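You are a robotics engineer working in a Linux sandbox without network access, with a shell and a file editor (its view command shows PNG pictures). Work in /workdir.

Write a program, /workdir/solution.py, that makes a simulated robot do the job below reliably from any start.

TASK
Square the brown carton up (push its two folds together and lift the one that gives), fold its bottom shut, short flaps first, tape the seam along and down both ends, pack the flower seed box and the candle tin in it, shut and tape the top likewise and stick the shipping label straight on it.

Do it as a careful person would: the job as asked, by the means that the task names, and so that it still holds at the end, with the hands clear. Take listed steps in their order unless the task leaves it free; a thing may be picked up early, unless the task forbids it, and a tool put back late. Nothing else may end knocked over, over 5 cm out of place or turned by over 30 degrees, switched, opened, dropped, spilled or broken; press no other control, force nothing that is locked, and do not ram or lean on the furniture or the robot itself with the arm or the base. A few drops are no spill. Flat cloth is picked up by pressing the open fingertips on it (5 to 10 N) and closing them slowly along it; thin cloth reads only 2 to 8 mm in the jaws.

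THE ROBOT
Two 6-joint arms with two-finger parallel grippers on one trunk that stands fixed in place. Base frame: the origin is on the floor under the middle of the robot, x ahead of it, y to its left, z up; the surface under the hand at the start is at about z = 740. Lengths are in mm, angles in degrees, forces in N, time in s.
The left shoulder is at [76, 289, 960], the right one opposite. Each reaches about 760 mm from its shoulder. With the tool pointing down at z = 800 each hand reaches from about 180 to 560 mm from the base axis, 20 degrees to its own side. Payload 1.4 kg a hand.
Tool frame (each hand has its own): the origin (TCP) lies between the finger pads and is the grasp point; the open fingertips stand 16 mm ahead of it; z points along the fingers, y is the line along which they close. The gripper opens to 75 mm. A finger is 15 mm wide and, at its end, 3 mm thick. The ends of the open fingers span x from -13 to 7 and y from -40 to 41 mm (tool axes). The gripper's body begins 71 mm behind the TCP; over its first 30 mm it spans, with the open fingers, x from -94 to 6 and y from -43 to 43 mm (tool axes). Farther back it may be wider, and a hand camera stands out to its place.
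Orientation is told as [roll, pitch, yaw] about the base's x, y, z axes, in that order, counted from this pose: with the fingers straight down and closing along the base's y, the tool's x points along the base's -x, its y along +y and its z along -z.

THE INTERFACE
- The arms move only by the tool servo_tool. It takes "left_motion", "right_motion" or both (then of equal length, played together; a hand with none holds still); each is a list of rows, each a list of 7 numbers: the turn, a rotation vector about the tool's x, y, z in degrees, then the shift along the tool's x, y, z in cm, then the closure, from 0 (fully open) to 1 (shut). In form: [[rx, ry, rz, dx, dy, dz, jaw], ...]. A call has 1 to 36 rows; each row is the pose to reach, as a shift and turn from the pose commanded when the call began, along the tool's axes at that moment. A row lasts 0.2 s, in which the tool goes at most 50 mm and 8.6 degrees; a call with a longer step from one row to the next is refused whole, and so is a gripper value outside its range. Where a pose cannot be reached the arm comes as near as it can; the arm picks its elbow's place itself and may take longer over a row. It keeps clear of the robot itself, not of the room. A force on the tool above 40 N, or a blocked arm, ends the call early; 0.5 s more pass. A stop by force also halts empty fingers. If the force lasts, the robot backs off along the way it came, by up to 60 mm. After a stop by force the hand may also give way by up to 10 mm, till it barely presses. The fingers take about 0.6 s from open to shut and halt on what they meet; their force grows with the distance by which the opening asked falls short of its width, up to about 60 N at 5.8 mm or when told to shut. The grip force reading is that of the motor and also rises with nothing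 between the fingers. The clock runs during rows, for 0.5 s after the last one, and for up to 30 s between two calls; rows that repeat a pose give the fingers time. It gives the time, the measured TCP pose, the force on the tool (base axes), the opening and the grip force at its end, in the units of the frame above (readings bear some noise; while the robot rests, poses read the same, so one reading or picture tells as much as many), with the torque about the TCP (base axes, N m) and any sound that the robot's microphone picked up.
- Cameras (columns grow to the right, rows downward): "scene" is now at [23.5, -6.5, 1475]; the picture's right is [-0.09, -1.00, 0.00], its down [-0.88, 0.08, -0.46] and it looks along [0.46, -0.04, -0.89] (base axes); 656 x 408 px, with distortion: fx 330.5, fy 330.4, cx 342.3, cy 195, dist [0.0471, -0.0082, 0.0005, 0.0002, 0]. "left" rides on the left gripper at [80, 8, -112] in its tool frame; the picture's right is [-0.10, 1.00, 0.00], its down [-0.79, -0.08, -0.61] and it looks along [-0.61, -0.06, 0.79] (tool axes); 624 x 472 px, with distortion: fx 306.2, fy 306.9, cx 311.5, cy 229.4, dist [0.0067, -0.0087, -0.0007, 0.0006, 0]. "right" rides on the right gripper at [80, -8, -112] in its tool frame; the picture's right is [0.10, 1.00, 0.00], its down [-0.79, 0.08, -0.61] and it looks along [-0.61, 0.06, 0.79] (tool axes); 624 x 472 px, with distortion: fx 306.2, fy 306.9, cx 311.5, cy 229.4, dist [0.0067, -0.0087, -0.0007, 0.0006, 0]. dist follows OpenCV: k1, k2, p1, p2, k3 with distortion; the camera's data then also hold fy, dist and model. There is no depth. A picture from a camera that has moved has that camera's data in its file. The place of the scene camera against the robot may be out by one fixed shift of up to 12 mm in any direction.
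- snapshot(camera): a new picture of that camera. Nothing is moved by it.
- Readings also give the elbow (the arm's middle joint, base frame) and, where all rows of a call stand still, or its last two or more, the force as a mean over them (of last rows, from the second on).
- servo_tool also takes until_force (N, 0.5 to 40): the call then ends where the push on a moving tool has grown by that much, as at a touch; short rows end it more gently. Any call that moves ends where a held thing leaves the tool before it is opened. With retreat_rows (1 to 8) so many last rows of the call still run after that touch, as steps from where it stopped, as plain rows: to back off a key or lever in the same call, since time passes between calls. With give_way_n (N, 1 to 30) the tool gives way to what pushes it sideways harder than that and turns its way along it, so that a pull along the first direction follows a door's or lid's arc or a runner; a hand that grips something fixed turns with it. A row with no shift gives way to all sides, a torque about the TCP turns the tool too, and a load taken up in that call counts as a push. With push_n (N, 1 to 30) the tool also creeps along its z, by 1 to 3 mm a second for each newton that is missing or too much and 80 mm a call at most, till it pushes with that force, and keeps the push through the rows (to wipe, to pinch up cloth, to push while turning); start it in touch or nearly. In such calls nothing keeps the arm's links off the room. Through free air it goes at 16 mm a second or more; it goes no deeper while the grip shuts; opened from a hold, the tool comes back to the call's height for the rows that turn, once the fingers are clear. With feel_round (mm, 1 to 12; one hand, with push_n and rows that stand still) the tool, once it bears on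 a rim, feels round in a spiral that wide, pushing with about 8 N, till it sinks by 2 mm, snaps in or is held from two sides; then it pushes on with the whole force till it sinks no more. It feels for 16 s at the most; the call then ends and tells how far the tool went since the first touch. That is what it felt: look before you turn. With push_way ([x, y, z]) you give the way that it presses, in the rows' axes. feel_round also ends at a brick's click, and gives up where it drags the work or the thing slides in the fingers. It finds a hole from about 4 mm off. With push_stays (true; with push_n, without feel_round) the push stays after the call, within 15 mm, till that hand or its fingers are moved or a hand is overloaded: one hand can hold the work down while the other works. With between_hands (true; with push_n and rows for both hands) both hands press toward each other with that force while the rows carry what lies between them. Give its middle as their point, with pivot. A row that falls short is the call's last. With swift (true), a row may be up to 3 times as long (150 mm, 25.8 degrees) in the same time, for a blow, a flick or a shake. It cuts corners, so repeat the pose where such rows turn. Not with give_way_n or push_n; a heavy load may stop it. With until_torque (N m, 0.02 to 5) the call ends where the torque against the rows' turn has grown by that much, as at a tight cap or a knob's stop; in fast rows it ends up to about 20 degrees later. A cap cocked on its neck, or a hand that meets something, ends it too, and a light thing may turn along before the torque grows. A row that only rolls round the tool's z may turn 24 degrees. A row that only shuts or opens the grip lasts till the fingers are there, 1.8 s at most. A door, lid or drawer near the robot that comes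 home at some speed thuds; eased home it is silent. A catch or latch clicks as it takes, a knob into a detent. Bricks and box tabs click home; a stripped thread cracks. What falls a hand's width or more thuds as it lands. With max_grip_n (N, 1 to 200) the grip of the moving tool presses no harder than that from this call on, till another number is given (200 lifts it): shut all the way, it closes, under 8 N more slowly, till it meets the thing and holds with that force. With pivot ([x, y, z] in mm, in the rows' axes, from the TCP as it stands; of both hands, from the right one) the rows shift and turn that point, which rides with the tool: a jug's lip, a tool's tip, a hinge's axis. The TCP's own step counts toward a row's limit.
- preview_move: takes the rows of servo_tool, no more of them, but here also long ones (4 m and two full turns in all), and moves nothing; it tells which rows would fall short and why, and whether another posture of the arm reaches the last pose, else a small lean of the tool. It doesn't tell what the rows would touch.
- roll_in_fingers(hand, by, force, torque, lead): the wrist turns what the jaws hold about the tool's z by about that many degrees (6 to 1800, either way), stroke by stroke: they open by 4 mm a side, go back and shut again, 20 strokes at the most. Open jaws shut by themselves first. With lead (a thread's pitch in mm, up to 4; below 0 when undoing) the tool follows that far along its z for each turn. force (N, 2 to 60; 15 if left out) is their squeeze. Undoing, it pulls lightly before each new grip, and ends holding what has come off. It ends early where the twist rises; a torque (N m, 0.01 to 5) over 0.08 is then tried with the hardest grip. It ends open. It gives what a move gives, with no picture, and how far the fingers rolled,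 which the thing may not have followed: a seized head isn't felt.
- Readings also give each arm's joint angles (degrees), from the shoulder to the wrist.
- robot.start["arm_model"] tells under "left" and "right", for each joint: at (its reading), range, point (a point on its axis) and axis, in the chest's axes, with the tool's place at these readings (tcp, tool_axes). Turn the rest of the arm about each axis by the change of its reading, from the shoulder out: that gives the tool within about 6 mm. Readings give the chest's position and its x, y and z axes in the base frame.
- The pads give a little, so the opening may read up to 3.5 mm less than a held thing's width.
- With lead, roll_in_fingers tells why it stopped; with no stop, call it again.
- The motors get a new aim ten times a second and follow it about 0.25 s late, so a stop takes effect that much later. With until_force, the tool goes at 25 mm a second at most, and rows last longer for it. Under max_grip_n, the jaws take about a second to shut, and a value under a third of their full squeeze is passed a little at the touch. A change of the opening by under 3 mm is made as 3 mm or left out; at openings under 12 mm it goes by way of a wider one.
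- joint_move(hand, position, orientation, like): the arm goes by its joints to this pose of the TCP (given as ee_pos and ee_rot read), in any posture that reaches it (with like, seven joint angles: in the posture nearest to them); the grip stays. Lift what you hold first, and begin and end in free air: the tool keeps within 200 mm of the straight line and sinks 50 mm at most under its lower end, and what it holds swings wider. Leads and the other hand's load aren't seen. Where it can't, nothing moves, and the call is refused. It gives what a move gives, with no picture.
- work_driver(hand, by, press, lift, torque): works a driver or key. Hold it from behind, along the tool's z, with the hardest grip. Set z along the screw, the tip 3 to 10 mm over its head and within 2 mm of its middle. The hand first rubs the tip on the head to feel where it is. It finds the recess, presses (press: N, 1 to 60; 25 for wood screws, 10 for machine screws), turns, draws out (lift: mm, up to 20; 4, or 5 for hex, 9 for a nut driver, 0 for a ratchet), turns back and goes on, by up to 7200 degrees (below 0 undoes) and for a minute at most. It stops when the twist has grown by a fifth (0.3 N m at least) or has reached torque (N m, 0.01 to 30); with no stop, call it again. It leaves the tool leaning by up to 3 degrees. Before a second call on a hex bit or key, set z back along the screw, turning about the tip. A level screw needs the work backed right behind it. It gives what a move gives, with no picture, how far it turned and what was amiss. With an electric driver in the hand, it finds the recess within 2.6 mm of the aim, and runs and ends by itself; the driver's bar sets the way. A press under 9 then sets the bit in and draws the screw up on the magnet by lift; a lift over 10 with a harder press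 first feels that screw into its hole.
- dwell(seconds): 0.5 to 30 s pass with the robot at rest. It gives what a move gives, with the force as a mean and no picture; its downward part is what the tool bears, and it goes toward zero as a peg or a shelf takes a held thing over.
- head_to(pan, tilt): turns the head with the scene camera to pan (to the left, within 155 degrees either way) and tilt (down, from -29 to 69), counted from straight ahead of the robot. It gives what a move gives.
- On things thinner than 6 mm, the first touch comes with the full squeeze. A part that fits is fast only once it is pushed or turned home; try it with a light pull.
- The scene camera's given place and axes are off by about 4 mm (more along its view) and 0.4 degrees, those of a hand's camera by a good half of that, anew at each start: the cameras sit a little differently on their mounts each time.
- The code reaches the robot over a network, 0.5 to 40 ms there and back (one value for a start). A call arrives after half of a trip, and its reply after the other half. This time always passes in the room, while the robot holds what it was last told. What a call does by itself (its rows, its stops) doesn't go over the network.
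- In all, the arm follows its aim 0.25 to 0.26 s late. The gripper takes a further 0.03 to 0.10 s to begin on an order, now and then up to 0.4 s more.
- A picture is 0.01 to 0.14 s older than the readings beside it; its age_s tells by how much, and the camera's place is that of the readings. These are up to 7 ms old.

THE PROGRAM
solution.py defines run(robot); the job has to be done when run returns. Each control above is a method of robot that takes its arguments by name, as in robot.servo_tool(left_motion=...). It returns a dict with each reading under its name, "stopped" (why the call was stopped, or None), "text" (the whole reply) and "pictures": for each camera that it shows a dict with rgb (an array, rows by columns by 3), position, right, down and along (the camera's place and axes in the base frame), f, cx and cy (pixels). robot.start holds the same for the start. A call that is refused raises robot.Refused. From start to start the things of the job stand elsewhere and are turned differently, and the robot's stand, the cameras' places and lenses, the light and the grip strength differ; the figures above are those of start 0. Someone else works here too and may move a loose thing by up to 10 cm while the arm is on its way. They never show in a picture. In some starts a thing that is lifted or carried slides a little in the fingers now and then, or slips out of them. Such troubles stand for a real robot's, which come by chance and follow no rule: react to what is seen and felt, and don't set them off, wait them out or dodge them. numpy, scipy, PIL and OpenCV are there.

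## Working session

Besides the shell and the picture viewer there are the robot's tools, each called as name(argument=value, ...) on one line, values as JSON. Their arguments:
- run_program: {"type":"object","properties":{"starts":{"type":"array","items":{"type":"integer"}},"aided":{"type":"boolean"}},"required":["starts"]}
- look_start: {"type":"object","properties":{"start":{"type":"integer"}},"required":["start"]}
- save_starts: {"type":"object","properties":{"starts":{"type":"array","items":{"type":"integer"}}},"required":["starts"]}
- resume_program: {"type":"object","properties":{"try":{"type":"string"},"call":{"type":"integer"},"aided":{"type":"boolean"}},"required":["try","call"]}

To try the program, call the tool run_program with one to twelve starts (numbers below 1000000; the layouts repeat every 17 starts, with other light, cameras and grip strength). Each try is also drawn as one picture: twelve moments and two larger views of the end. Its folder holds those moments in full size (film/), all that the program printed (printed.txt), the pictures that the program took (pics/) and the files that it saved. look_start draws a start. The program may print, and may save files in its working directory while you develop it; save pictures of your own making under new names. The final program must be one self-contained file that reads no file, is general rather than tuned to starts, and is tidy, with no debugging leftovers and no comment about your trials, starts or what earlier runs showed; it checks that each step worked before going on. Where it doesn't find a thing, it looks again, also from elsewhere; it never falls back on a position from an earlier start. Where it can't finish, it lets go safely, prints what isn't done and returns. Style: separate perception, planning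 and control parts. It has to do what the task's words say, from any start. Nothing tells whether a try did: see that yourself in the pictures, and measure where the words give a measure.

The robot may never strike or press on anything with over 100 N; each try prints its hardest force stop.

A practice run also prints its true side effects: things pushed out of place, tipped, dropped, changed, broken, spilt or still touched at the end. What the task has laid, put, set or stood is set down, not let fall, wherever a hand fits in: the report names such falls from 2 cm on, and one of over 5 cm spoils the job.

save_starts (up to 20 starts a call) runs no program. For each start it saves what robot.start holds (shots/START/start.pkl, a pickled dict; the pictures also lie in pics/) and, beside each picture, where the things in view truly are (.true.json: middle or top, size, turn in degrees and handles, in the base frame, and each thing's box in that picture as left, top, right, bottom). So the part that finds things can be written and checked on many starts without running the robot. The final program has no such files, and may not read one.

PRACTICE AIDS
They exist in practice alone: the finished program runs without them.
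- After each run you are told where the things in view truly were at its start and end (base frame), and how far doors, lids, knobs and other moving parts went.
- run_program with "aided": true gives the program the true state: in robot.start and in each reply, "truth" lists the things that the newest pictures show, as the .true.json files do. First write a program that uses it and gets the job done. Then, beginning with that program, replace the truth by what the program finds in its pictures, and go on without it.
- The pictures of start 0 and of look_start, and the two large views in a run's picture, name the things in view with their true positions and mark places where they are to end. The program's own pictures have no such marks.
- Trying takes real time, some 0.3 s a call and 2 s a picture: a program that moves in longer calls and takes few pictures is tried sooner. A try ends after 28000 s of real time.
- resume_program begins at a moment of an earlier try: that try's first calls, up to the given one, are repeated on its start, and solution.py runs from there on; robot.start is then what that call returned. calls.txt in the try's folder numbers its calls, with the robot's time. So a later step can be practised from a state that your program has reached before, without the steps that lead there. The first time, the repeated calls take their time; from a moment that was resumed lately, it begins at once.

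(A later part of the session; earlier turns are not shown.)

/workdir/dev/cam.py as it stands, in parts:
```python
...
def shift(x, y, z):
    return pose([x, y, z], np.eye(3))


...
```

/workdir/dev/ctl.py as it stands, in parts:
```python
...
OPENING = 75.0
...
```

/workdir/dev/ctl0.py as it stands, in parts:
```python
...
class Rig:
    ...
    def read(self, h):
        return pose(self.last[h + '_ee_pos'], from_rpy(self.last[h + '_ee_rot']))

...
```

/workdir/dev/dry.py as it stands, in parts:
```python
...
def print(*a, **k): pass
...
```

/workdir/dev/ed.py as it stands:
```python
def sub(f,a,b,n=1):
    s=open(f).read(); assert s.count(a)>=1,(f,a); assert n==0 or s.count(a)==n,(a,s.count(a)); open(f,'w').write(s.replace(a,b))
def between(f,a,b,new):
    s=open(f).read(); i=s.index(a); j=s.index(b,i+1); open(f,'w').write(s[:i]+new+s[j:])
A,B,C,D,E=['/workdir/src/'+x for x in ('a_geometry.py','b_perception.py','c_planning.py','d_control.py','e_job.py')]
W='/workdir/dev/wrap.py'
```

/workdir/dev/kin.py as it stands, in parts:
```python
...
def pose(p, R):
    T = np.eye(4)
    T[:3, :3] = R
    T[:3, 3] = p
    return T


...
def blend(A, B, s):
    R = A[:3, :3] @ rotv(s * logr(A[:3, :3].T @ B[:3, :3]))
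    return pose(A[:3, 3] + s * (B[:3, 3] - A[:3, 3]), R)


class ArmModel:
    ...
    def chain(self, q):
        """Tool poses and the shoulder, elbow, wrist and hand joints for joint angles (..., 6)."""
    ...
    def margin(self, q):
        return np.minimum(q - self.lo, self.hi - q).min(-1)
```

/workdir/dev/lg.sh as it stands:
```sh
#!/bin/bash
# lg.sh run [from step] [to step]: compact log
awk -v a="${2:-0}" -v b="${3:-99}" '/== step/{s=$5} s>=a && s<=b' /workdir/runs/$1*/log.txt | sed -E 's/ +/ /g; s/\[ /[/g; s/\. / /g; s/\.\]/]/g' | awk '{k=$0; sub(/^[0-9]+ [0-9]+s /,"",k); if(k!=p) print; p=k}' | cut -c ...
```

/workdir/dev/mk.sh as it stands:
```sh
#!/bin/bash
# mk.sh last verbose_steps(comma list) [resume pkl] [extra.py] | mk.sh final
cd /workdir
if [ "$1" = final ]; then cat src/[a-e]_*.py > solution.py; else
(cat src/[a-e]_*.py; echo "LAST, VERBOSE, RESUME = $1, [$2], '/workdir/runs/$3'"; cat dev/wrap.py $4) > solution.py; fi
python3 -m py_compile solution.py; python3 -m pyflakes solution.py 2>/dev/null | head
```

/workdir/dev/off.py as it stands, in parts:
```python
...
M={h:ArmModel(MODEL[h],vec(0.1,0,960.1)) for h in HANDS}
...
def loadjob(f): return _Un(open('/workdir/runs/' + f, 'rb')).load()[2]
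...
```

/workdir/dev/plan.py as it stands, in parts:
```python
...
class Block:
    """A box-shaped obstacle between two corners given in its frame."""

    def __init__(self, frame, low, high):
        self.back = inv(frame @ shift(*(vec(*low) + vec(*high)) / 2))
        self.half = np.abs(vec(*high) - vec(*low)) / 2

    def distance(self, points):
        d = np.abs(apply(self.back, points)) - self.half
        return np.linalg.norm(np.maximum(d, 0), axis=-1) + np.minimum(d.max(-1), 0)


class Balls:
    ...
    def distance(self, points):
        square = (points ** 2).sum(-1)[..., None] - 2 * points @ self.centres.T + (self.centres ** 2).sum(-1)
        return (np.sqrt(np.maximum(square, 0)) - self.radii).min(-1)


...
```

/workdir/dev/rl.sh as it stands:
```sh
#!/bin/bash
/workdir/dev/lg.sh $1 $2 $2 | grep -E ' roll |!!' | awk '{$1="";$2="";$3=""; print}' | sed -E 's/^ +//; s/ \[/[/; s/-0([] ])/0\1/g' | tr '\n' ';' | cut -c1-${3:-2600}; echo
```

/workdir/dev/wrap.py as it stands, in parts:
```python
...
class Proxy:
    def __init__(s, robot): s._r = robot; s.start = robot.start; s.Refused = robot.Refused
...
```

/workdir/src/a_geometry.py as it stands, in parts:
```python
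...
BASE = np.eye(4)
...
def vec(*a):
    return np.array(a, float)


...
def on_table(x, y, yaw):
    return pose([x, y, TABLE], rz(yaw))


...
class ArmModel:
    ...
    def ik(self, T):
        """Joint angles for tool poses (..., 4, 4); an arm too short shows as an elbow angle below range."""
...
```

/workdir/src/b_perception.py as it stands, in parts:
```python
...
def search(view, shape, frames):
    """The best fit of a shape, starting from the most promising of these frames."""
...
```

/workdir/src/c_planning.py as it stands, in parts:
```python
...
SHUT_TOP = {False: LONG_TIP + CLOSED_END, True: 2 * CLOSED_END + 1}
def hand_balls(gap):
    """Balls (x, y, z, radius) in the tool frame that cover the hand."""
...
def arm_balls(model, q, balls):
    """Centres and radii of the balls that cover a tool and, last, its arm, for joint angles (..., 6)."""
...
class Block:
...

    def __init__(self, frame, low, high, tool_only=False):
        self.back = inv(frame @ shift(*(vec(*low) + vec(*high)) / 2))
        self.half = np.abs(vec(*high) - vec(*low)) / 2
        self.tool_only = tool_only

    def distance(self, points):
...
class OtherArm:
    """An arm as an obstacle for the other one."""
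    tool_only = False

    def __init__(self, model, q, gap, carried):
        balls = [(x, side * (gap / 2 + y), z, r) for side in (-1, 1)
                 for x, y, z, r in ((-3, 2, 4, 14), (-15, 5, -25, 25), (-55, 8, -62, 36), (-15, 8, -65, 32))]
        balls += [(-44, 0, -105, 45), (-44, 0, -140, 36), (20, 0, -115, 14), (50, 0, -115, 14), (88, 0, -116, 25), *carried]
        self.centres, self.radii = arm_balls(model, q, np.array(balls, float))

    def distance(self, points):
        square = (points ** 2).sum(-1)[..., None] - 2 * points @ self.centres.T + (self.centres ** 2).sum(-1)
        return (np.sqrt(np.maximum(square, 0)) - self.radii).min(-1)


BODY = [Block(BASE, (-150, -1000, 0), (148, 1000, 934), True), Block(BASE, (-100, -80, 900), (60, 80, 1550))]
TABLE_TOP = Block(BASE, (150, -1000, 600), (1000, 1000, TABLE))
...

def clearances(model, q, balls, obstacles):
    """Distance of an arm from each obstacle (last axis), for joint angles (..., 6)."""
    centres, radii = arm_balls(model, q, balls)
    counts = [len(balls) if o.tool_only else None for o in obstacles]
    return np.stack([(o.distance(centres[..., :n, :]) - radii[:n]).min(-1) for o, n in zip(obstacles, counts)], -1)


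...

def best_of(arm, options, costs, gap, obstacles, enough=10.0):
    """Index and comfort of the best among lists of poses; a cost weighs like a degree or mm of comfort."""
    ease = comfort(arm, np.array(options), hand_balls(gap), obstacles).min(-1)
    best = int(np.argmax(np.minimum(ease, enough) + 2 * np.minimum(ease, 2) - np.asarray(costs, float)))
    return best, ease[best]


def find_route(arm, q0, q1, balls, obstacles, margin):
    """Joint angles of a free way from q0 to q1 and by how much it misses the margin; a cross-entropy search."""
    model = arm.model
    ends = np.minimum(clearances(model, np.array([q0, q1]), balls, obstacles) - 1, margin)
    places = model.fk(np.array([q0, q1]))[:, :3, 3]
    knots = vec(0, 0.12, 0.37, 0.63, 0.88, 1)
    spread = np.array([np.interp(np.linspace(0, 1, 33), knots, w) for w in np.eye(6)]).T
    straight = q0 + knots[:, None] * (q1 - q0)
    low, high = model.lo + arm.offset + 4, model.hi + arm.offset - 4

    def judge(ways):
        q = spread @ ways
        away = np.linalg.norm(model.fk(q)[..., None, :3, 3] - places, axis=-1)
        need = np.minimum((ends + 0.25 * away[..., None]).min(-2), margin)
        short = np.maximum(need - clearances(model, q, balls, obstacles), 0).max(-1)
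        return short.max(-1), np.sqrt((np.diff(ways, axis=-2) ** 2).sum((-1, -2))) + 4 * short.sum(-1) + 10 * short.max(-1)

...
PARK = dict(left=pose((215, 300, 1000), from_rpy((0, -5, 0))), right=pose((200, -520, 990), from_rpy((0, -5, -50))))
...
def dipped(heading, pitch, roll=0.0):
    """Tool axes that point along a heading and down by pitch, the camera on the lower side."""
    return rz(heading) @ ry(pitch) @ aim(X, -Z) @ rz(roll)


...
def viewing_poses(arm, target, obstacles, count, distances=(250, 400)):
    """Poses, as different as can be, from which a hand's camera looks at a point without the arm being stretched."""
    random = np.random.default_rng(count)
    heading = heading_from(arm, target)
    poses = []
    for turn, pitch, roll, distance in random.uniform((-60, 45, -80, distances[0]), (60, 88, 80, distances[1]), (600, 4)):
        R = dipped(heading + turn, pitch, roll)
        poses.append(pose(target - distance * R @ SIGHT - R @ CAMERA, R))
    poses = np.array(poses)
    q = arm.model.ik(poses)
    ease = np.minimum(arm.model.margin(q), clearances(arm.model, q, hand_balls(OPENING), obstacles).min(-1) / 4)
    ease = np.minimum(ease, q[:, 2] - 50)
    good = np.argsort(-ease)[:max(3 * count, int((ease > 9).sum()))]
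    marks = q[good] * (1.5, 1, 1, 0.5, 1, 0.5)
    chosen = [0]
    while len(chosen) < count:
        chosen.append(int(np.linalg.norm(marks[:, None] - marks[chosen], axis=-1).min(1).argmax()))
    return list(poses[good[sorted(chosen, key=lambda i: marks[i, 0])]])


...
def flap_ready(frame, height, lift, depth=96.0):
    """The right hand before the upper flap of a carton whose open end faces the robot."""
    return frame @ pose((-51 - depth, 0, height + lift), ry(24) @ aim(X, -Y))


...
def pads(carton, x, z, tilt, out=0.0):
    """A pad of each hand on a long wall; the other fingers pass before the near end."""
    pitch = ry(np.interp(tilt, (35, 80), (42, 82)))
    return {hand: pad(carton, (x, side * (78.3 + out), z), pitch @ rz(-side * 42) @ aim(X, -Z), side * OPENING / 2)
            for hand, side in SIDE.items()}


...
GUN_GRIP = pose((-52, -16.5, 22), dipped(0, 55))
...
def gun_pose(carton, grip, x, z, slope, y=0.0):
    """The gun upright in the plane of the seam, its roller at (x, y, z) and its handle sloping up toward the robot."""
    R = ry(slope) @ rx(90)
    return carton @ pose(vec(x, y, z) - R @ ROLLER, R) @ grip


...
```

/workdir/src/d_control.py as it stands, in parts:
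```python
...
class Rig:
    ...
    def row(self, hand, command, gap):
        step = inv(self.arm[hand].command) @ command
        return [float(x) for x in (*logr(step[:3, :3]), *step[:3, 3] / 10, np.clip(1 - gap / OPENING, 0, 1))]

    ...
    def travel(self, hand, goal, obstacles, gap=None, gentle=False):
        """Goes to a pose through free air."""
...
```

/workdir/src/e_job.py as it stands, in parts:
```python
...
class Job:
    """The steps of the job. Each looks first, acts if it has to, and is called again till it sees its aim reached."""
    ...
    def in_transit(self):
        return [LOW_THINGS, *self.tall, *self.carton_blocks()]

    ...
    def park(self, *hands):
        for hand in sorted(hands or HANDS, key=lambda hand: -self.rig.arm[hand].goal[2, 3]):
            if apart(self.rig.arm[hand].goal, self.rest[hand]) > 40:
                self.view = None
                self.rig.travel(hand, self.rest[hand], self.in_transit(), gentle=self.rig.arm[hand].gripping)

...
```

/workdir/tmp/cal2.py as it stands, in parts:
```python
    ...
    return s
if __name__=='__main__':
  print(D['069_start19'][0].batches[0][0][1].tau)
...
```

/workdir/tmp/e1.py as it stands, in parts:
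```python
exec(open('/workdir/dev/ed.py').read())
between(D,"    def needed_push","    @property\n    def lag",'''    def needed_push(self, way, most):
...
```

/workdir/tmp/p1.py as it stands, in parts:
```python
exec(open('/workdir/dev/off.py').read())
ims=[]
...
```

```bash
cd /workdir; dev/lg.sh 081_start39 16 16 | grep -v " pic \|refit" | cut -c1-150; echo;  dev/lg.sh 081_start54 16 16 | grep -v " pic \|refit" | cut -c1-170; echo; dev/lg.sh 081_start53 10 10 | grep -v " pic \| roll " | head -16 | cut -c1-150; for r in runs/07[247]* runs/081*; do echo -n "${r:5} "; grep " roll 125 -12 " $r/log.txt | sed -E 's/.*\[ *([0-9]+).*/\1/' | tr '\n' ' '; grep -m1 TOUCH $r/log.txt | sed -E 's/.*TOUCH//; s/ +/ /g' | tr '\n' ' '; echo; done
```

```text
1110 1180s == step 16 stick the label on
1110 1180s find carton [419.8 -130.2 9.1] [89 88 82 85] q0.95
1110 1180s find shipping label [655 -62 30.7] [] q0.91 true [657 -62 -60]
1115 1192s SHORT left hand would fall short: row 5, 6 (row 5: the arm would meet the robot's body; short by 10.0 mm and 1.0 degrees; no clear posture 
1119 1195s SHORT left hand would fall short: row 1 (row 1: the arm would meet the robot's body; short by 42.0 mm and 2.0 degrees; no clear posture rea
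1122 1197s settle ('left', '302,-75,831', 'lag', '1,-6,-21', '54,18,132,-21,95,48') ('right', '325,-219,831', 'lag', '4,-5,2', '-9,13,143,7,37,-20')
1122 1197s !! trouble: the left hand is held up by something
1135 1210s find carton [420.9 -127.8 8.2] [90 91 81 85] q0.95
1135 1210s find shipping label [654.8 -62.7 30.7] [] q0.92 true [657 -62 -60]
1140 1220s SHORT left hand would fall short: row 5, 6 (row 5: the arm would meet the robot's body; short by 8.0 mm and 0.0 degrees; no clear posture r
1144 1223s SHORT left hand would fall short: row 1 (row 1: the arm would meet the robot's body; short by 32.0 mm and 2.0 degrees; no clear posture rea
1147 1225s settle ('left', '304,-71,831', 'lag', '2,-6,-17', '53,18,133,-22,94,47') ('right', '325,-215,831', 'lag', '10,-4,12', '-7,14,146,2,39,-16')
1147 1225s !! trouble: the left hand is held up by something
1160 1238s find carton [423.2 -124.7 6.9] [90 89 82 85] q0.94
1160 1238s find shipping label [654.5 -62.6 31 ] [] q0.91 true [657 -62 -60]
1165 1247s SHORT left hand would fall short: row 5, 6 (row 5: the arm would meet the robot's body; short by 3.0 mm and 0.0 degrees; no clear posture r
1169 1250s SHORT left hand would fall short: row 1 (row 1: the arm would meet the robot's body; short by 27.0 mm and 2.0 degrees; no clear posture rea
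1172 1253s settle ('left', '308,-65,831', 'lag', '1,-6,-12', '52,19,134,-23,92,45') ('right', '325,-210,831', 'lag', '7,-5,3', '-6,11,146,0,39,-12')
1172 1253s !! trouble: the left hand is held up by something
1185 1265s find carton [424.4 -122.4 5.9] [89 88 82 84] q0.95
1185 1265s find shipping label [653.8 -62.6 31.2] [] q0.90 true [657 -62 -60]
1211 1296s find carton [430.9 31.8 6.6] [89 87 85 83] q0.95
1211 1296s find shipping label [654.7 -61.8 30.7] [] q0.91 true [657 -62 -60]
1221 1309s approach right shipping label [659.1 -54.3 30.9]
1223 1310s label [652.9 -62.2 30.6] z 6.8
1235 1319s grip right 0.4
1240 1328s find carton [430.2 31.7 6.6] [90 86 83 83] q0.96
1322 1395s find carton [431.6 32.1 6.6] [89 86 85 83] q0.67
1322 1395s !! end [1322, 1395.1]

1071 1112s == step 16 stick the label on
1071 1112s find carton [419.6 -171.6 5.5] [92 92 81 86] q0.96
1071 1112s find shipping label [581.7 -19.3 0.9] [] q0.84 true [577 -19 -89]
1077 1127s approach right shipping label [587.8 -19.2 0.2]
1079 1128s label [577.6 -19.9 0.5] z 4.8
1085 1134s grip right 0.4
1090 1146s find carton [419.4 -171.4 5.6] [92 86 81 85] q0.96
1100 1158s SHORT left hand would fall short: row 14 (row 14: the arm can't take that pose from this posture; short by 12.0 mm and 1.0 degrees; another posture of the arm 
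1102 1158s !! trouble: the left arm has no free way
1109 1168s find carton [421.8 -171.2 5.4] [92 89 80 86] q0.69
1109 1168s !! end [1109, 1168.5]

388 493s == step 10 tape the bottom
388 493s find carton [426.5 -131.4 0.2] [89 81 58 53] q0.88
388 493s find tape gun [552.5 -644.5 30.4] [] q0.75
395 504s refit q0.81 d12
395 504s approach right tape gun [563.2 -638.4 30.4]
401 507s refit q0.63 d9
409 513s grip right 33.0
409 513s !! trouble: the tape gun is not between the fingers
416 522s find carton [426.5 -131.3 0.2] [89 81 57 53] q0.88
416 522s find tape gun [554.2 -645.6 31 ] [] q0.75
423 530s refit q0.81 d12
423 530s approach right tape gun [563.9 -639.9 30.8]
430 534s refit q0.65 d9
438 541s grip right 31.5
446 546s insist 12 3.0/12
455 553s find carton [426.5 -131.4 0.2] [89 81 56 53] q0.88
072_start17 125 126  [-2.2 0.8 -1.9] [-1.4 1.2 6.4] 
072_start19  [ 4.7 -0.4 1.3] [-0.8 -0.8 6.7] 
072_start21 121 124  [-1.8 1.4 -3.2] [-2.3 0.9 5.2] 
072_start23 120 123  [0.2 1.5 1.3] [ 2.1 -4.2 10.5] 
072_start30  [-2.1 2.2 0.2] [ 1. -2.1 10. ] 
074_start19  [-1. 1.5 0.4] [-0.1 -0.4 7.6] 
074_start20 
074_start22 125 128  [-2.2 1.8 0.2] [ 1.7 -1.7 8.2] 
074_start24 126 128  [-1. 1.3 0.8] [ 0.4 -1. 7.8] 
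074_start25 124 128  [-1.1 0.5 -1.2] [-0.2 -2.2 7.3] 
074_start30  [-1.2 0.1 0.1] [ 0.4 -3. 8. ] 
077_start26 126 127  [-0.9 1.6 1.6] [ 3.7 -2.4 7.5] 
077_start27 124  [-3.6 1. -0.3] [ 1.1 -2.5 9.3] 
077_start28 122 123  [2. 0.3 0.1] [ 0.5 -1.5 7.7] 
077_start29 122 124  [-1.4 2. -0.5] [ 0.7 -1.9 5.6] 
077_start31 
077_start32 122  [-1.7 1.4 -0.6] [ 1.2 -0.4 5.1] 
077_start33 123  [-3.2 3.1 -0.9] [ 0.8 -0.7 7.4] 
077_start36 126  [0.8 1.7 1.1] [-0.9 -0.5 6.3] 
077_start37  [ 0.5 1. -2.1] [ 3.7 -2. 8. ] 
081_start39 119 119  [ 0.7 1.2 -0.6] [ 1. -1.3 8. ] 
081_start44  [-5.4 2.1 -1.7] [ 2.8 -1.7 8.5] 
081_start47 112  [-1.3 2.9 0.2] [-0.1 -1.5 9.8] 
081_start48 109 109  [-2. 1.1 1. ] [ 0.4 -1.4 9. ] 
081_start49 108 117 105  [-1.5 1.6 0.2] [-0.7 -0.6 4.6] 
081_start50 114 122  [-0.8 0.3 -0.9] [-0.7 -2.2 9. ] 
081_start53 115 118  [-4. 1.1 -0.4] [-0.9 -0.7 7.5] 
081_start54 119 116  [-3.6 1.7 -0.5] [ 2.1 -2.4 8.9] 
```

```bash
cd /workdir; dev/lg.sh 081_start48 15 15 | awk '$1>=1159' | grep -v "refit\| pic " | sed -E 's/row ([0-9]+), ([0-9]+, )+/row \1../' | head -24 | cut -c1-200; echo;  dev/rl.sh 081_start48 15 5000 | tr ';' '\n' | sed -n 27,45p | tr '\n' ';'; echo; dev/rl.sh 081_start50 15 5000 | tr ';' '\n' | sed -n 27,45p | tr '\n' ';'; echo; dev/lg.sh 081_start50 15 15 | awk '$1>=1050' | grep -v "refit\| pic " | sed -E 's/row ([0-9]+), ([0-9]+, )+/row \1../' | head -14 | cut -c1-200; dev/lg.sh 081_start50 15 15 | grep "find\|roller" | head -3
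```

```text
1159 1243s find carton [409.3 -136.9 10.7] [90 87 79 83] q0.96
1159 1243s tape length 7
1159 1243s find tape gun [594.7 -643.4 -14.3] [] q0.72
1167 1251s approach right tape gun [608.2 -643 -14 ]
1181 1260s grip right 21.8
1193 1281s roller off [5 -11.9 5.9]
1196 1288s roll -76 16 [-73 -1 18] 
1198 1289s roll -76 9 [-74 -0 11] 
1200 1290s roll -76 9 [-80 1 5] r
1208 1297s roll -88 9 [-93 1 4] r
1210 1298s roll -100 9 [-110 1 2] 
1214 1301s roll -102 16 [-99 -3 11] 
1216 1302s roll -133 16 [-128 1 12] 
1217 1302s SHORT right hand would fall short: row 1..4 (row 1: the arm would meet the robot's body; short by 8.0 mm and 0.0 degrees; no clear posture reaches the last pose from here
1219 1304s roll -133 -17 [-139 -3 -2] 
1220 1304s SHORT right hand would fall short: row 1 (row 1: the arm would meet the robot's body; short by 21.0 mm and 4.0 degrees; another posture of the arm reaches the last pose)
1222 1305s roll -120 -17 [-147 -9 -17] 
1224 1307s roll -123 -18 [-114 1 -22] r
1226 1308s roll -123 -26 [-114 2 -30] 
1227 1308s SHORT right hand would fall short: row 1, 2 (row 1: the arm would meet the robot's body; short by 3.0 mm and 0.0 degrees; no clear posture reaches the last pose from here; it d
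1229 1310s roll -123 -35 [-127 -5 -48] 
1230 1310s SHORT right hand would fall short: row 2, 3 (row 2: the arm would meet the robot's body; short by 6.0 mm and 4.0 degrees; no clear posture reaches the last pose from here; it d
1232 1311s roll -123 -44 [-127 -10 -60] 
1233 1311s SHORT right hand would fall short: row 2 (row 2: the arm would meet the robot's body; short by 6.0 mm and 4.0 degrees; another posture of the arm reaches the last pose)

-76 9[-93 0 7];-88 9[-105 0 7];-100 9[-118 0 7] r;-102 16[-114 -3 14];-133 16[-147 1 13];-133 -17[-145 0 -20];-120 -17[-138 2 -23];-123 -18[-134 -2 -21];-123 -26[-135 -2 -29];-123 -35[-136 1 -37];-123 -44[-135 0 -46];-123 -53[-136 0 -55];-123 -60[-136 1 -62];-123 -60[-137 2 -62] s;-140 -55[-150 -1 -52];-76 16[-73 -1 18];-76 9[-74 0 11];-76 9[-80 1 5] r;-88 9[-93 1 4] r;
-76 9[-85 0 6];-88 9[-98 0 6] r;-100 9[-110 -2 6];-102 16[-103 0 15];-133 16[-132 2 18];-133 -17[-131 0 -16];-120 -17[-125 0 -21];-123 -18[-121 -2 -18] r;-123 -26[-121 -1 -26] r;-123 -35[-121 -1 -35];-123 -44[-122 1 -45] r;-123 -53[-121 0 -52];-123 -60[-121 0 -59] sr;-140 -55[-136 -9 -67];trouble: the right arm has no free way;;;
1052 1110s held_up -1,0,4
1053 1110s SHORT right hand would fall short: row 1..36 (ro
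1056 1113s SHORT right hand would fall short: row 8..14 (row 8: joint 6 at its end (1 is at the shoulder); short by 9.0 mm and 1.0 degrees; no clear posture reaches the
1057 1113s SHORT right hand would fall short: row 1..36 (ro
1057 1113s !! trouble: the right arm has no free way
1062 1118s SHORT right hand would fall short: row 1..17 (row 1: the arm would meet the robot's body; short by 34.0 mm and 8.0 degrees; 
1065 1119s SHORT right hand would fall short: row 1..5 (row 1: the arm would meet the robot's body; short by 29.0 mm and 4.0 degrees; no clear posture reaches the last pose from 
1068 1121s SHORT right hand would fall short: row 1..36 (ro
1088 1150s find carton [419.7 -149.2 8.9] [91 88 84 81] q0.92
1088 1150s tape length 67
1088 1150s find tape gun [439 -635.2 -3.9] [] q0.75
900 1004s find carton [419.8 -149 9.2] [91 87 54 51] q0.88
900 1004s find tape gun [442.2 -632.4 -4 ] [] q0.75
939 1043s roller off [-0.9 4.1 -1.4]
```

```bash
cd /workdir
cat > dev/x_body.py <<'EOF'
def run(robot):
    job = Job(robot); job.park(); rig = job.rig
    rig.travel('right', pose((380, -250, 1000), dipped(0, 70)), job.in_transit())
    arm = rig.right; rnd = np.random.default_rng(1); out = []
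    while len(out) < 1300:
        T = pose(rnd.uniform((100, -560, 770), (340, 130, 1120)), dipped(*rnd.uniform((-70, 15, -110), (100, 115, 110))))
        via = shift(140, 0, 40) @ T
        q = arm.model.ik(np.array([T, blend(T, via, .5), via]))
        if arm.model.margin(q).min() < 4: continue
        if clearances(arm.model, q[0], hand_balls(40), BODY).min() > 40 and q[0, 2] < 115 and rnd.random() < 0.8: continue
        gap = rnd.choice([0, 21, 45, 75])
        try: t = robot.preview_move(right_motion=[rig.row('right', P, gap) for P in (via, T)])['text']
        except robot.Refused as e: t = 'refused ' + str(e)
        out.append((T, gap, t))
    pickle.dump(out, open('body.pkl', 'wb'))
EOF
dev/mk.sh 17 "" x dev/x_body.py
```

```text
(no output)
```

run_program(starts=[14], aided=true)

```text
start 14: the program ran to its end; ended at 35 s after 1306 calls; force stops 0; side effects: none; picture: runs/082_start14/film.png
truly, at the start (base frame, mm): flower seed box middle [502.0, 65.0, 760.0], turned -51.0 degrees; brown carton inside top [506.0, -318.0, 818.0], turned -115.0 degrees; candle tin middle [425.0, -84.0, 761.0], turned -43.0 degrees; shipping label middle [657.0, 19.0, 815.0], turned -95.0 degrees; brown carton back bottom flap middle [404.0, -436.0, 751.0], turned to 0.0 degrees (shut 90.0, open 0.0); brown carton front bottom flap middle [466.0, -300.0, 742.0], turned to 0.0 degrees (shut 90.0, open 0.0); brown carton left bottom flap middle [484.0, -270.0, 748.0], turned to 0.0 degrees (shut 90.0, open 0.0); brown carton right bottom flap middle [393.0, -470.0, 744.0], turned to -0.0 degrees (shut 90.0, open 0.0); brown carton back wall middle [484.0, -473.0, 751.0], turned to 178.0 degrees (shut 90.0, open 0.0); brown carton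 left wall middle [561.0, -305.0, 748.0], turned to 2.0 degrees (shut 90.0, open 0.0); spare tape roll middle [485.0, 255.0, 764.0], turned -90.0 degrees; brown carton back top flap middle [565.0, -510.0, 751.0], turned to 0.0 degrees (shut 90.0, open 0.0); brown carton front top flap middle [628.0, -374.0, 742.0], turned to 0.0 degrees (shut 90.0, open 0.0); brown carton left top flap middle [639.0, -340.0, 748.0], turned to 0.0 degrees (shut 90.0, open 0.0); label feeder middle [683.0, 17.0, 777.0], turned -95.0 degrees
truly, at the end (base frame, mm): brown carton middle [547.0, -337.0, 742.0], turned -115.0 degrees; flower seed box middle [502.0, 65.0, 760.0], turned -51.0 degrees; brown carton inside top [506.0, -318.0, 818.0], turned -115.0 degrees; candle tin middle [425.0, -84.0, 761.0], turned -43.0 degrees; shipping label middle [657.0, 19.0, 815.0], turned -95.0 degrees; brown carton left bottom flap middle [484.0, -270.0, 748.0], turned to 0.0 degrees (shut 90.0, open 0.0); brown carton front bottom flap middle [466.0, -300.0, 742.0], turned to 0.0 degrees (shut 90.0, open 0.0); brown carton back bottom flap middle [404.0, -436.0, 751.0], turned to 0.0 degrees (shut 90.0, open 0.0); brown carton left wall middle [561.0, -305.0, 748.0], turned to 2.0 degrees (shut 90.0, open 0.0); brown carton right bottom flap middle [393.0, -470.0, 744.0], turned to -0.0 degrees (shut 90.0, open 0.0); brown carton back wall middle [484.0, -473.0, 751.0], turned to 178.0 degrees (shut 90.0, open 0.0); spare tape roll middle [485.0, 255.0, 764.0], turned -90.0 degrees; brown carton left top flap middle [639.0, -340.0, 748.0], turned to 0.0 degrees (shut 90.0, open 0.0); brown carton front top flap middle [628.0, -374.0, 742.0], turned to 0.0 degrees (shut 90.0, open 0.0); brown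 carton back top flap middle [565.0, -510.0, 751.0], turned to 0.0 degrees (shut 90.0, open 0.0)
truly, parts that move: brown carton back bottom flap turns from 90 (shut) to 0 (open) degrees: 0 at the start, 0 to 0 on the way, 0 at the end; brown carton front bottom flap turns from 90 (shut) to 0 (open) degrees: 0 at the start, 0 to 0 on the way, 0 at the end; brown carton left bottom flap turns from 90 (shut) to 0 (open) degrees: 0 at the start, 0 to 0 on the way, 0 at the end; brown carton right bottom flap turns from 90 (shut) to 0 (open) degrees: -0 at the start, -0 to -0 on the way, -0 at the end; brown carton back wall turns from 90 (shut) to 0 (open) degrees: 178 at the start, 178 to 178 on the way, 178 at the end; brown carton left wall turns from 90 (shut) to 0 (open) degrees: 2 at the start, 2 to 2 on the way, 2 at the end; brown carton back top flap turns from 90 (shut) to 0 (open) degrees: 0 at the start, 0 to 0 on the way, 0 at the end; brown carton front top flap turns from 90 (shut) to 0 (open) degrees: 0 at the start, 0 to 0 on the way, 0 at the end
```

```bash
cd /workdir; cat > tmp/bd.py <<'EOF'
exec(open('/workdir/dev/off.py').read())
import collections
D_=pickle.load(open('runs/082_start14/body.pkl','rb'))
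kinds=collections.Counter(re.sub(r'[\d.]+ (mm|degrees)','N',t)[:110] for _,_,t in D_)
m=M['right']
S=[(T,g,'fall short' in t,float((re.search(r'short by ([\d.]+)',t) or [0,0])[1])) for T,g,t in D_ if 'fall short' not in t or ("row 2 (row 2: the arm would meet the robot's body" in t)]
T=np.array([s[0] for s in S]); hit=np.array([s[2] for s in S]); short=np.array([s[3] for s in S]); q=m.ik(T)
C=np.array([arm_balls(m,qq,hand_balls(s[1]))[0] for qq,s in zip(q,S)]); R=arm_balls(m,q[0],hand_balls(0))[1]; n=len(hand_balls(0))
_,J=m.chain(q)
if __name__=='__main__':
    for k,v in kinds.most_common(7): print(v,k)
    d0=(BODY[0].distance(C[:,:n])-R[:n]).min(1); d1=(BODY[1].distance(C)-R).min(1); d=np.minimum(d0,d1)
    for lo in range(-60,70,10): s=(d>=lo)&(d<lo+10); print(lo,s.sum(),hit[s].sum(),end=' | ')
    print()
    for i in np.where(hit&(d>0))[0][:25]: print(T[i,:3,3].round(),'cam',C[i,n-1].round(),'wrist',J[i,2].round(),q[i].round(),int(d0[i]),int(d1[i]),short[i])
EOF
python3 tmp/bd.py | sed -E 's/\. / /g; s/ +/ /g'
```

```text
921 every row is in reach
365 right hand would fall short: row 2 (row 2: the arm would meet the robot's body; short by N and N; no clear pos
11 right hand would fall short: row 1, 2 (row 1: the arm would meet the robot's body; short by N and N; no clear 
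2 right hand would fall short: row 1, 2 (row 1: the arm would meet the robot's body; short by N and N; another p
1 right hand would fall short: row 1 (row 1: the arm can't take that pose from this posture; short by N and N; a
-60 56 35 | -50 83 50 | -40 90 33 | -30 91 48 | -20 85 30 | -10 84 28 | 0 78 15 | 10 80 13 | 20 94 5 | 30 82 3 | 40 55 2 | 50 58 0 | 60 43 0 | 
[223 96 820.] cam [246 -46 845.] wrist [ 191 -32 1026.] [ 64 22 127 -9 71 -37.] 6 52 5.0
[ 169 -234 972.] cam [ 57 -306 1031.] wrist [ 44 -149 1146.] [ 96 -26 141 82 140 28.] 24 24 38.0
[ 234 -268 841.] cam [ 182 -163 928.] wrist [ 128 -290 1062.] [ 8 -46 169 31 103 90.] 5 122 8.0
[ 201 -103 792.] cam [ 218 -178 916.] wrist [ 270 -30 1015.] [ 52 31 115 49 79 -30.] 8 81 7.0
[ 233 -170 781.] cam [ 249 -262 893.] wrist [ 215 -138 1022.] [ 46 10 145 22 89 -60.] 16 107 20.0
[ 209 -293 901.] cam [ 123 -274 1017.] wrist [ 248 -314 1141.] [ -4 -16 137 59 86 9.] 48 160 3.0
[ 222 -269 1000.] cam [ 90 -325 974.] wrist [ 43 -319 1143.] [ 49 -79 151 49 126 -8.] 23 150 20.0
[ 180 -350 969.] cam [ 80 -287 1054.] wrist [ 100 -411 1182.] [-70 -36 138 74 53 -6.] 29 38 20.0
[ 168 -293 880.] cam [ 78 -343 982.] wrist [ 219 -365 1106.] [-22 -17 146 60 66 -29.] 10 143 26.0
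[ 237 -302 1004.] cam [ 93 -285 1004.] wrist [ 115 -401 1145.] [-62 -36 146 64 17 -22.] 42 45 29.0
[296 -33 799.] cam [166 -75 851.] wrist [ 217 -189 963.] [ 35 22 155 -47 74 56.] 0 100 15.0
[ 175 -444 965.] cam [ 73 -339 969.] wrist [ 47 -402 1144.] [-97 -40 148 51 32 -23.] 11 19 61.0
[ 131 -212 964.] cam [ 137 -351 1009.] wrist [ 51 -326 1164.] [ 71 -76 146 69 93 -44.] 13 104 48.0
[ 261 -302 928.] cam [ 121 -272 956.] wrist [ 199 -166 1090.] [ 44 -9 144 48 152 19.] 4 114 15.0
[ 202 -247 884.] cam [ 102 -272 987.] wrist [ 208 -223 1127.] [ 27 -20 143 51 97 3.] 13 144 26.0
[ 112 -178 960.] cam [ 40 -304 958.] wrist [ -23 -219 1140.] [136 -36 147 83 150 63.] 6 49 81.0
[ 190 -173 787.] cam [ 204 -219 924.] wrist [267 -61 990.] [ 49 31 123 50 88 -28.] 11 89 18.0
[ 243 -532 793.] cam [ 179 -418 857.] wrist [ 157 -492 1015.] [-63 10 148 -7 73 15.] 3 200 15.0
[ 176 -264 921.] cam [ 125 -180 1029.] wrist [ 136 -305 1158.] [ -4 -48 147 68 89 66.] 8 100 23.0
[ 189 -430 864.] cam [ 113 -474 980.] wrist [ 221 -399 1104.] [-32 -12 143 48 91 -68.] 10 146 5.0
[ 111 -182 973.] cam [ 6 -284 971.] wrist [ 68 -322 1161.] [109 -76 147 70 132 52.] 17 96 117.0
[ 120 -474 996.] cam [ 77 -342 1042.] wrist [ -4 -425 1175.] [-117 -30 137 63 35 -7.] 19 76 11.0
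[ 195 -317 802.] cam [ 226 -384 928.] wrist [ 240 -240 1028.] [ 18 2 152 40 96 -79.] 6 157 29.0
[188 31 846.] cam [118 84 963.] wrist [ 225 5 1086.] [ 62 23 108 48 90 95.] 11 34 8.0
[ 168 -257 956.] cam [ 65 -253 1059.] wrist [ 162 -325 1186.] [-14 -39 138 73 69 11.] 2 130 3.0
```

```bash
cd /workdir; cat > tmp/bd2.py <<'EOF'
__name__='x'
exec(open('/workdir/tmp/bd.py').read())
G=np.array([s[1] for s in S])
def seg(p,a,b):
    ab=(b-a)[:,None]; t=np.clip(((p-a[:,None])*ab).sum(-1)/(ab*ab).sum(-1),0,1); return np.linalg.norm(p-a[:,None]-t[...,None]*ab,axis=-1)
def box(p,lo,hi):
    d=np.abs(p-(vec(*lo)+vec(*hi))/2)-(vec(*hi)-vec(*lo))/2; return np.linalg.norm(np.maximum(d,0),axis=-1)+np.minimum(d.max(-1),0)
names='a b c br bh u cx cy rt rb rc rm bx bz by gy'.split()
x0=vec(130,890,600,50,990,40,40,50,15,50,30,45,-44,-82,30,.3); sc=vec(20,20,100,15,20,15,20,20,10,10,10,10,10,10,15,.2)
def dist(x):
    a,b,c,br,bh,u,cx,cy,rt,rb,rc,rm,bx,bz,by,gy=x
    L=np.zeros((len(T),6,3)); 
    for k,s in enumerate((-1,1)):
        L[:,k]=np.c_[0*G,s*G/2,0*G]; L[:,2+k]=np.c_[0*G+bx,s*(by+gy*G),0*G+bz]
    L[:,4]=(85,-8,-114); L[:,5]=(-44,0,-150); r=vec(rt,rt,rb,rb,rc,rm)
    P=np.einsum('nij,nkj->nki',T[:,:3,:3],L)+T[:,None,:3,3]
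    foot=np.tile(m.foot,(len(T),1))
    return np.stack([box(P,(-300,-c,0),(a,c,b))-r,seg(P,foot-200*Z,foot+(bh-960)*Z)-br-r,seg(P,J[:,0],J[:,1])-u-r,box(P,(-100,-cy,800),(cx,cy,1600))-r],1)
def loss(y):
    d=dist(x0+y*sc).min((1,2)); return np.logaddexp(0,np.where(hit,d,-d)/3).sum()+0.3*y@y
y=np.zeros(len(x0))
for _ in range(3): y=minimize(loss,y,method='Powell',options=dict(maxfev=4000)).x; y=minimize(loss,y,method='BFGS').x
x=x0+y*sc; print(dict(zip(names,x.round(1).tolist())),loss(y))
dd=dist(x); d=dd.min((1,2))
for lo in range(-20,20,4): s=(d>=lo)&(d<lo+4); print(lo,s.sum(),hit[s].sum(),end=' | ')
print('\nwrong',((d<0)!=hit).sum(),'far wrong',(hit&(d>10)).sum(),(~hit&(d<-10)).sum())
print(collections.Counter(np.unravel_index(k.argmin(),k.shape)[0].item()*10+np.unravel_index(k.argmin(),k.shape)[1].item() for k in dd[hit]))
for i in np.where(hit&(d>8))[0][:10]: print(T[i,:3,3].round(),'cam',C[i,n-1].round(),'wrist',J[i,2].round(),q[i].round(),int(d[i]),G[i],short[i])
EOF
time python3 tmp/bd2.py | sed -E 's/\. / /g; s/ +/ /g'
```

```text
{'a': 157.8, 'b': 856.2, 'c': 427.2, 'br': 52.4, 'bh': 964.5, 'u': 42.6, 'cx': -21.2, 'cy': 39.3, 'rt': 22.0, 'rb': 59.3, 'rc': 17.4, 'rm': 49.0, 'bx': -32.7, 'bz': -67.7, 'by': 18.0, 'gy': -0.1} 80.32354775464086
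-20 23 23 | -16 20 20 | -12 25 25 | -8 38 33 | -4 28 19 | 0 28 8 | 4 33 4 | 8 30 2 | 12 34 0 | 16 35 0 | 
wrong 28 far wrong 2 0
Counter({3: 77, 1: 66, 0: 50, 4: 39, 14: 35, 24: 31, 23: 16, 2: 16, 22: 14, 13: 6, 35: 4, 12: 3, 5: 2, 25: 2, 21: 1, 10: 1, 34: 1, 11: 1})
[ 189 -430 864.] cam [ 113 -474 980.] wrist [ 221 -399 1104.] [-32 -12 143 48 91 -68.] 10 0 5.0
[ 190 -124 878.] cam [ 115 -192 983.] wrist [ 192 -103 1122.] [ 56 -3 131 46 95 6.] 10 21 5.0
real	0m25.097s
user	0m25.234s
sys	0m0.067s
```

```bash
cd /workdir; grep -n "BODY\|clearances(\|tool_only" src/*.py dev/wrap.py | cut -c1-170; cat > tmp/e6.py <<'EOF'
exec(open('/workdir/dev/ed.py').read())
sub(C,"BODY = [Block(BASE, (-150, -1000, 0), (148, 1000, 934), True), Block(BASE, (-100, -80, 900), (60, 80, 1550))]",
"STAND, MAST = BODY = [Block(BASE, (-300, -428, 0), (158, 428, 856)), Block(BASE, (-100, -60, 850), (20, 60, 1550))]")
sub(C,"def __init__(self, frame, low, high, tool_only=False):","def __init__(self, frame, low, high):")
sub(C,"        self.tool_only = tool_only\n","")
sub(C,"    tool_only = False\n","")
between(C,"def clearances","def best_of",'''def self_room(model, q):
    """How far the hand is from where the robot stops it, short of its stand and of its own upper arm."""
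    guarded = np.array([(0, 30, 0, 22), (0, -30, 0, 22), (-33, 15, -68, 59), (-33, -15, -68, 59), (85, 0, -114, 20), (-44, 0, -150, 49)])
    centres = arm_balls(model, q, guarded)[0][..., :len(guarded), :]
    joints, shares = model.chain(q)[1], np.linspace(0, 1, 7)[:, None]
    upper = joints[..., :1, :] * (1 - shares) + joints[..., 1:2, :] * shares
    from_arm = np.linalg.norm(centres[..., None, :] - upper[..., None, :, :], axis=-1).min(-1) - 45
    from_foot = np.linalg.norm(np.maximum(centres - model.foot, (-np.inf, -np.inf, 0)), axis=-1) - 54
    return (np.min([STAND.distance(centres), from_arm, from_foot], 0) - guarded[:, 3]).min(-1)


def clearances(arm, q, balls, obstacles):
    """Distance of an arm from the robot itself and from each obstacle (last axis), for joint angles (..., 6)."""
    centres, radii = arm_balls(arm.model, q, balls)
    return np.stack([self_room(arm.told, q - arm.offset) - 12, *[(o.distance(centres) - radii).min(-1) for o in obstacles]], -1)


def comfort(arm, poses, balls, obstacles):
    """How well an arm takes poses (..., 4, 4): the least of its joints' margin in degrees and its clearance in mm."""
    q = arm.model.ik(poses)
    unstretched = (q[..., 2] - 15) / 3
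    return np.min([arm.model.margin(q - arm.offset), unstretched, clearances(arm, q, balls, obstacles).min(-1)], 0)


''')
sub(C,"clearances(model, np.array([q0, q1])","clearances(arm, np.array([q0, q1])")
sub(C,"need - clearances(model, q,","need - clearances(arm, q,")
sub(C,"clearances(arm.model, q, hand_balls(OPENING)","clearances(arm, q, hand_balls(OPENING)")
EOF
python3 tmp/e6.py; cat > tmp/sr.py <<'EOF'
__name__='x'
exec(open('/workdir/tmp/bd.py').read())
d=self_room(m,q)
for lo in range(-20,24,4): s=(d>=lo)&(d<lo+4); print(lo,s.sum(),hit[s].sum(),end=' | ')
print()
job=loadjob('081_start48/state15.pkl'); r=job.rig.right; l=job.rig.left
sr=lambda a,T:self_room(a.told,a.model.ik(T)-a.offset)
print('park',sr(r,PARK['right']),sr(l,PARK['left']))
for up in (True,False):
  top=SHUT_TOP[up]
  for p in ((409,-137,10.7),(420,-149,9),(420,-110,12),(430,-170,4),(420,-130,0),(440,-130,8),(400,-130,0)):
    Cc=on_table(*p); P=np.array([gun_pose(Cc,GUN_GRIP,*k) for k in ((-133,top+16,44),(-133,top-17,40),(-133,top-17,44),(-123,top-60,44),(-123,top-60,52),(-140,top-55,50),(-160,top+40,50))])
    print(up,p,sr(r,P).round(),r.model.margin(r.model.ik(P)-r.offset).round())
Cc=on_table(420,-130,9); print('slide',[sr(l,pads(Cc,-88,z,t,12)['left']).round() for z,t in ((60,50),(70,60),(115,35),(115,50))])
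print('flap_ready',[(x,sr(r,flap_ready(on_table(x,-117,0),155,7)).round(),sr(r,flap_ready(on_table(x,-117,0),155,55)).round()) for x in (320,340,360,380,400)])
EOF
python3 tmp/sr.py | sed -E 's/np.float64//g; s/\. / /g; s/ +/ /g'
```

```text
src/c_planning.py:48:    def __init__(self, frame, low, high, tool_only=False):
src/c_planning.py:51:        self.tool_only = tool_only
src/c_planning.py:60:    tool_only = False
src/c_planning.py:73:BODY = [Block(BASE, (-150, -1000, 0), (148, 1000, 934), True), Block(BASE, (-100, -80, 900), (60, 80, 1550))]
src/c_planning.py:105:def clearances(model, q, balls, obstacles):
src/c_planning.py:108:    counts = [len(balls) if o.tool_only else None for o in obstacles]
src/c_planning.py:116:    return np.min([arm.model.margin(q - arm.offset), unstretched, clearances(arm.model, q, balls, obstacles).min(-1)], 0)
src/c_planning.py:129:    ends = np.minimum(clearances(model, np.array([q0, q1]), balls, obstacles) - 1, margin)
src/c_planning.py:140:        short = np.maximum(need - clearances(model, q, balls, obstacles), 0).max(-1)
src/c_planning.py:208:    ease = np.minimum(arm.model.margin(q), clearances(arm.model, q, hand_balls(OPENING), obstacles).min(-1) / 4)
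src/c_planning.py:439:        ease = np.minimum(comfort(arm, taking, hand_balls(26), [*obstacles, *BODY, carton_block(carton, SHUT_TOP[True])]).min(1),
src/c_planning.py:440:                          comfort(arm, laying, hand_balls(0), [*obstacles, BODY[1], carton_block(carton, SHUT_TOP[True] - 6)]).min(1))
src/d_control.py:199:        obstacles = [*obstacles, *BODY, self.arm[OTHER[hand]].as_obstacle()]
src/e_job.py:167:        return [*self.tall, *feeder_blocks(self.feeder), *gun_blocks(self.gun), *self.clutter, *BODY]
src/e_job.py:283:            for goal in viewing_poses(rig.arm[hand], apply(before, (75, 0, 10)), [*self.in_transit(), *BODY], 5):
src/e_job.py:514:        return comfort(self.rig.arm[hand], poses, hand_balls(35), [*self.tall, *BODY])
src/e_job.py:610:        return comfort(self.rig.right, shift(0, 0, 35) @ np.array(frames) @ GUN_GRIP, GUN_IN_HAND, [*self.tall, *self.carton_blocks(), *BODY])
src/e_job.py:628:        ease = {hand: comfort(arm, frames @ HANDLE_GRIPS[:, None], hand_balls(55), [*self.tall, *self.carton_blocks(), *BODY])
-20 30 30 | -16 23 23 | -12 21 19 | -8 32 26 | -4 41 23 | 0 31 4 | 4 27 0 | 8 29 0 | 12 36 0 | 16 33 1 | 20 41 0 | 
park 76.82639107828476 24.67681994133244
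True (409, -137, 10.7) [14 -9 2 3 28 8 18.] [ 6 13 16 14 20 18 -8.]
True (420, -149, 9) [18 -8 6 7 33 12 22.] [ 8 15 18 15 21 19 -6.]
True (420, -110, 12) [30 4 20 15 46 23 41.] [20 15 18 10 18 16 10.]
True (430, -170, 4) [19 -5 8 4 34 13 26.] [15 16 19 12 19 16 -1.]
True (420, -130, 0) [ 18 -23 -6 -17 15 -7 45.] [13 2 6 -4 4 2 17.]
True (440, -130, 8) [38 9 26 22 53 30 49.] [21 13 17 10 18 15 18.]
True (400, -130, 0) [ 9 -36 -20 -37 -4 -25 35.] [ 7 -11 2 -4 3 1 13.]
False (409, -137, 10.7) [42 11 29 20 46 27 46.] [-11 -9 -4 13 17 7 -25.]
False (420, -149, 9) [46 15 33 24 50 31 50.] [ -9 -6 -2 14 18 9 -23.]
False (420, -110, 12) [67 39 51 37 63 45 74.] [11 16 18 21 24 23 -5.]
False (430, -170, 4) [53 24 37 25 51 34 59.] [ -2 1 5 20 23 14 -17.]
False (420, -130, 0) [73 38 51 22 55 40 98.] [20 13 20 13 21 19 17.]
False (440, -130, 8) [75 45 58 45 71 52 84.] [18 19 21 22 25 23 2.]
False (400, -130, 0) [65 29 41 11 43 30 90.] [16 6 13 11 19 17 13.]
slide [(-4.0), (20.0), (4.0), (38.0)]
flap_ready [(320, (-4.0), (14.0)), (340, (-3.0), (22.0)), (360, (-4.0), (34.0)), (380, (-3.0), (45.0)), (400, (4.0), (49.0))]
```

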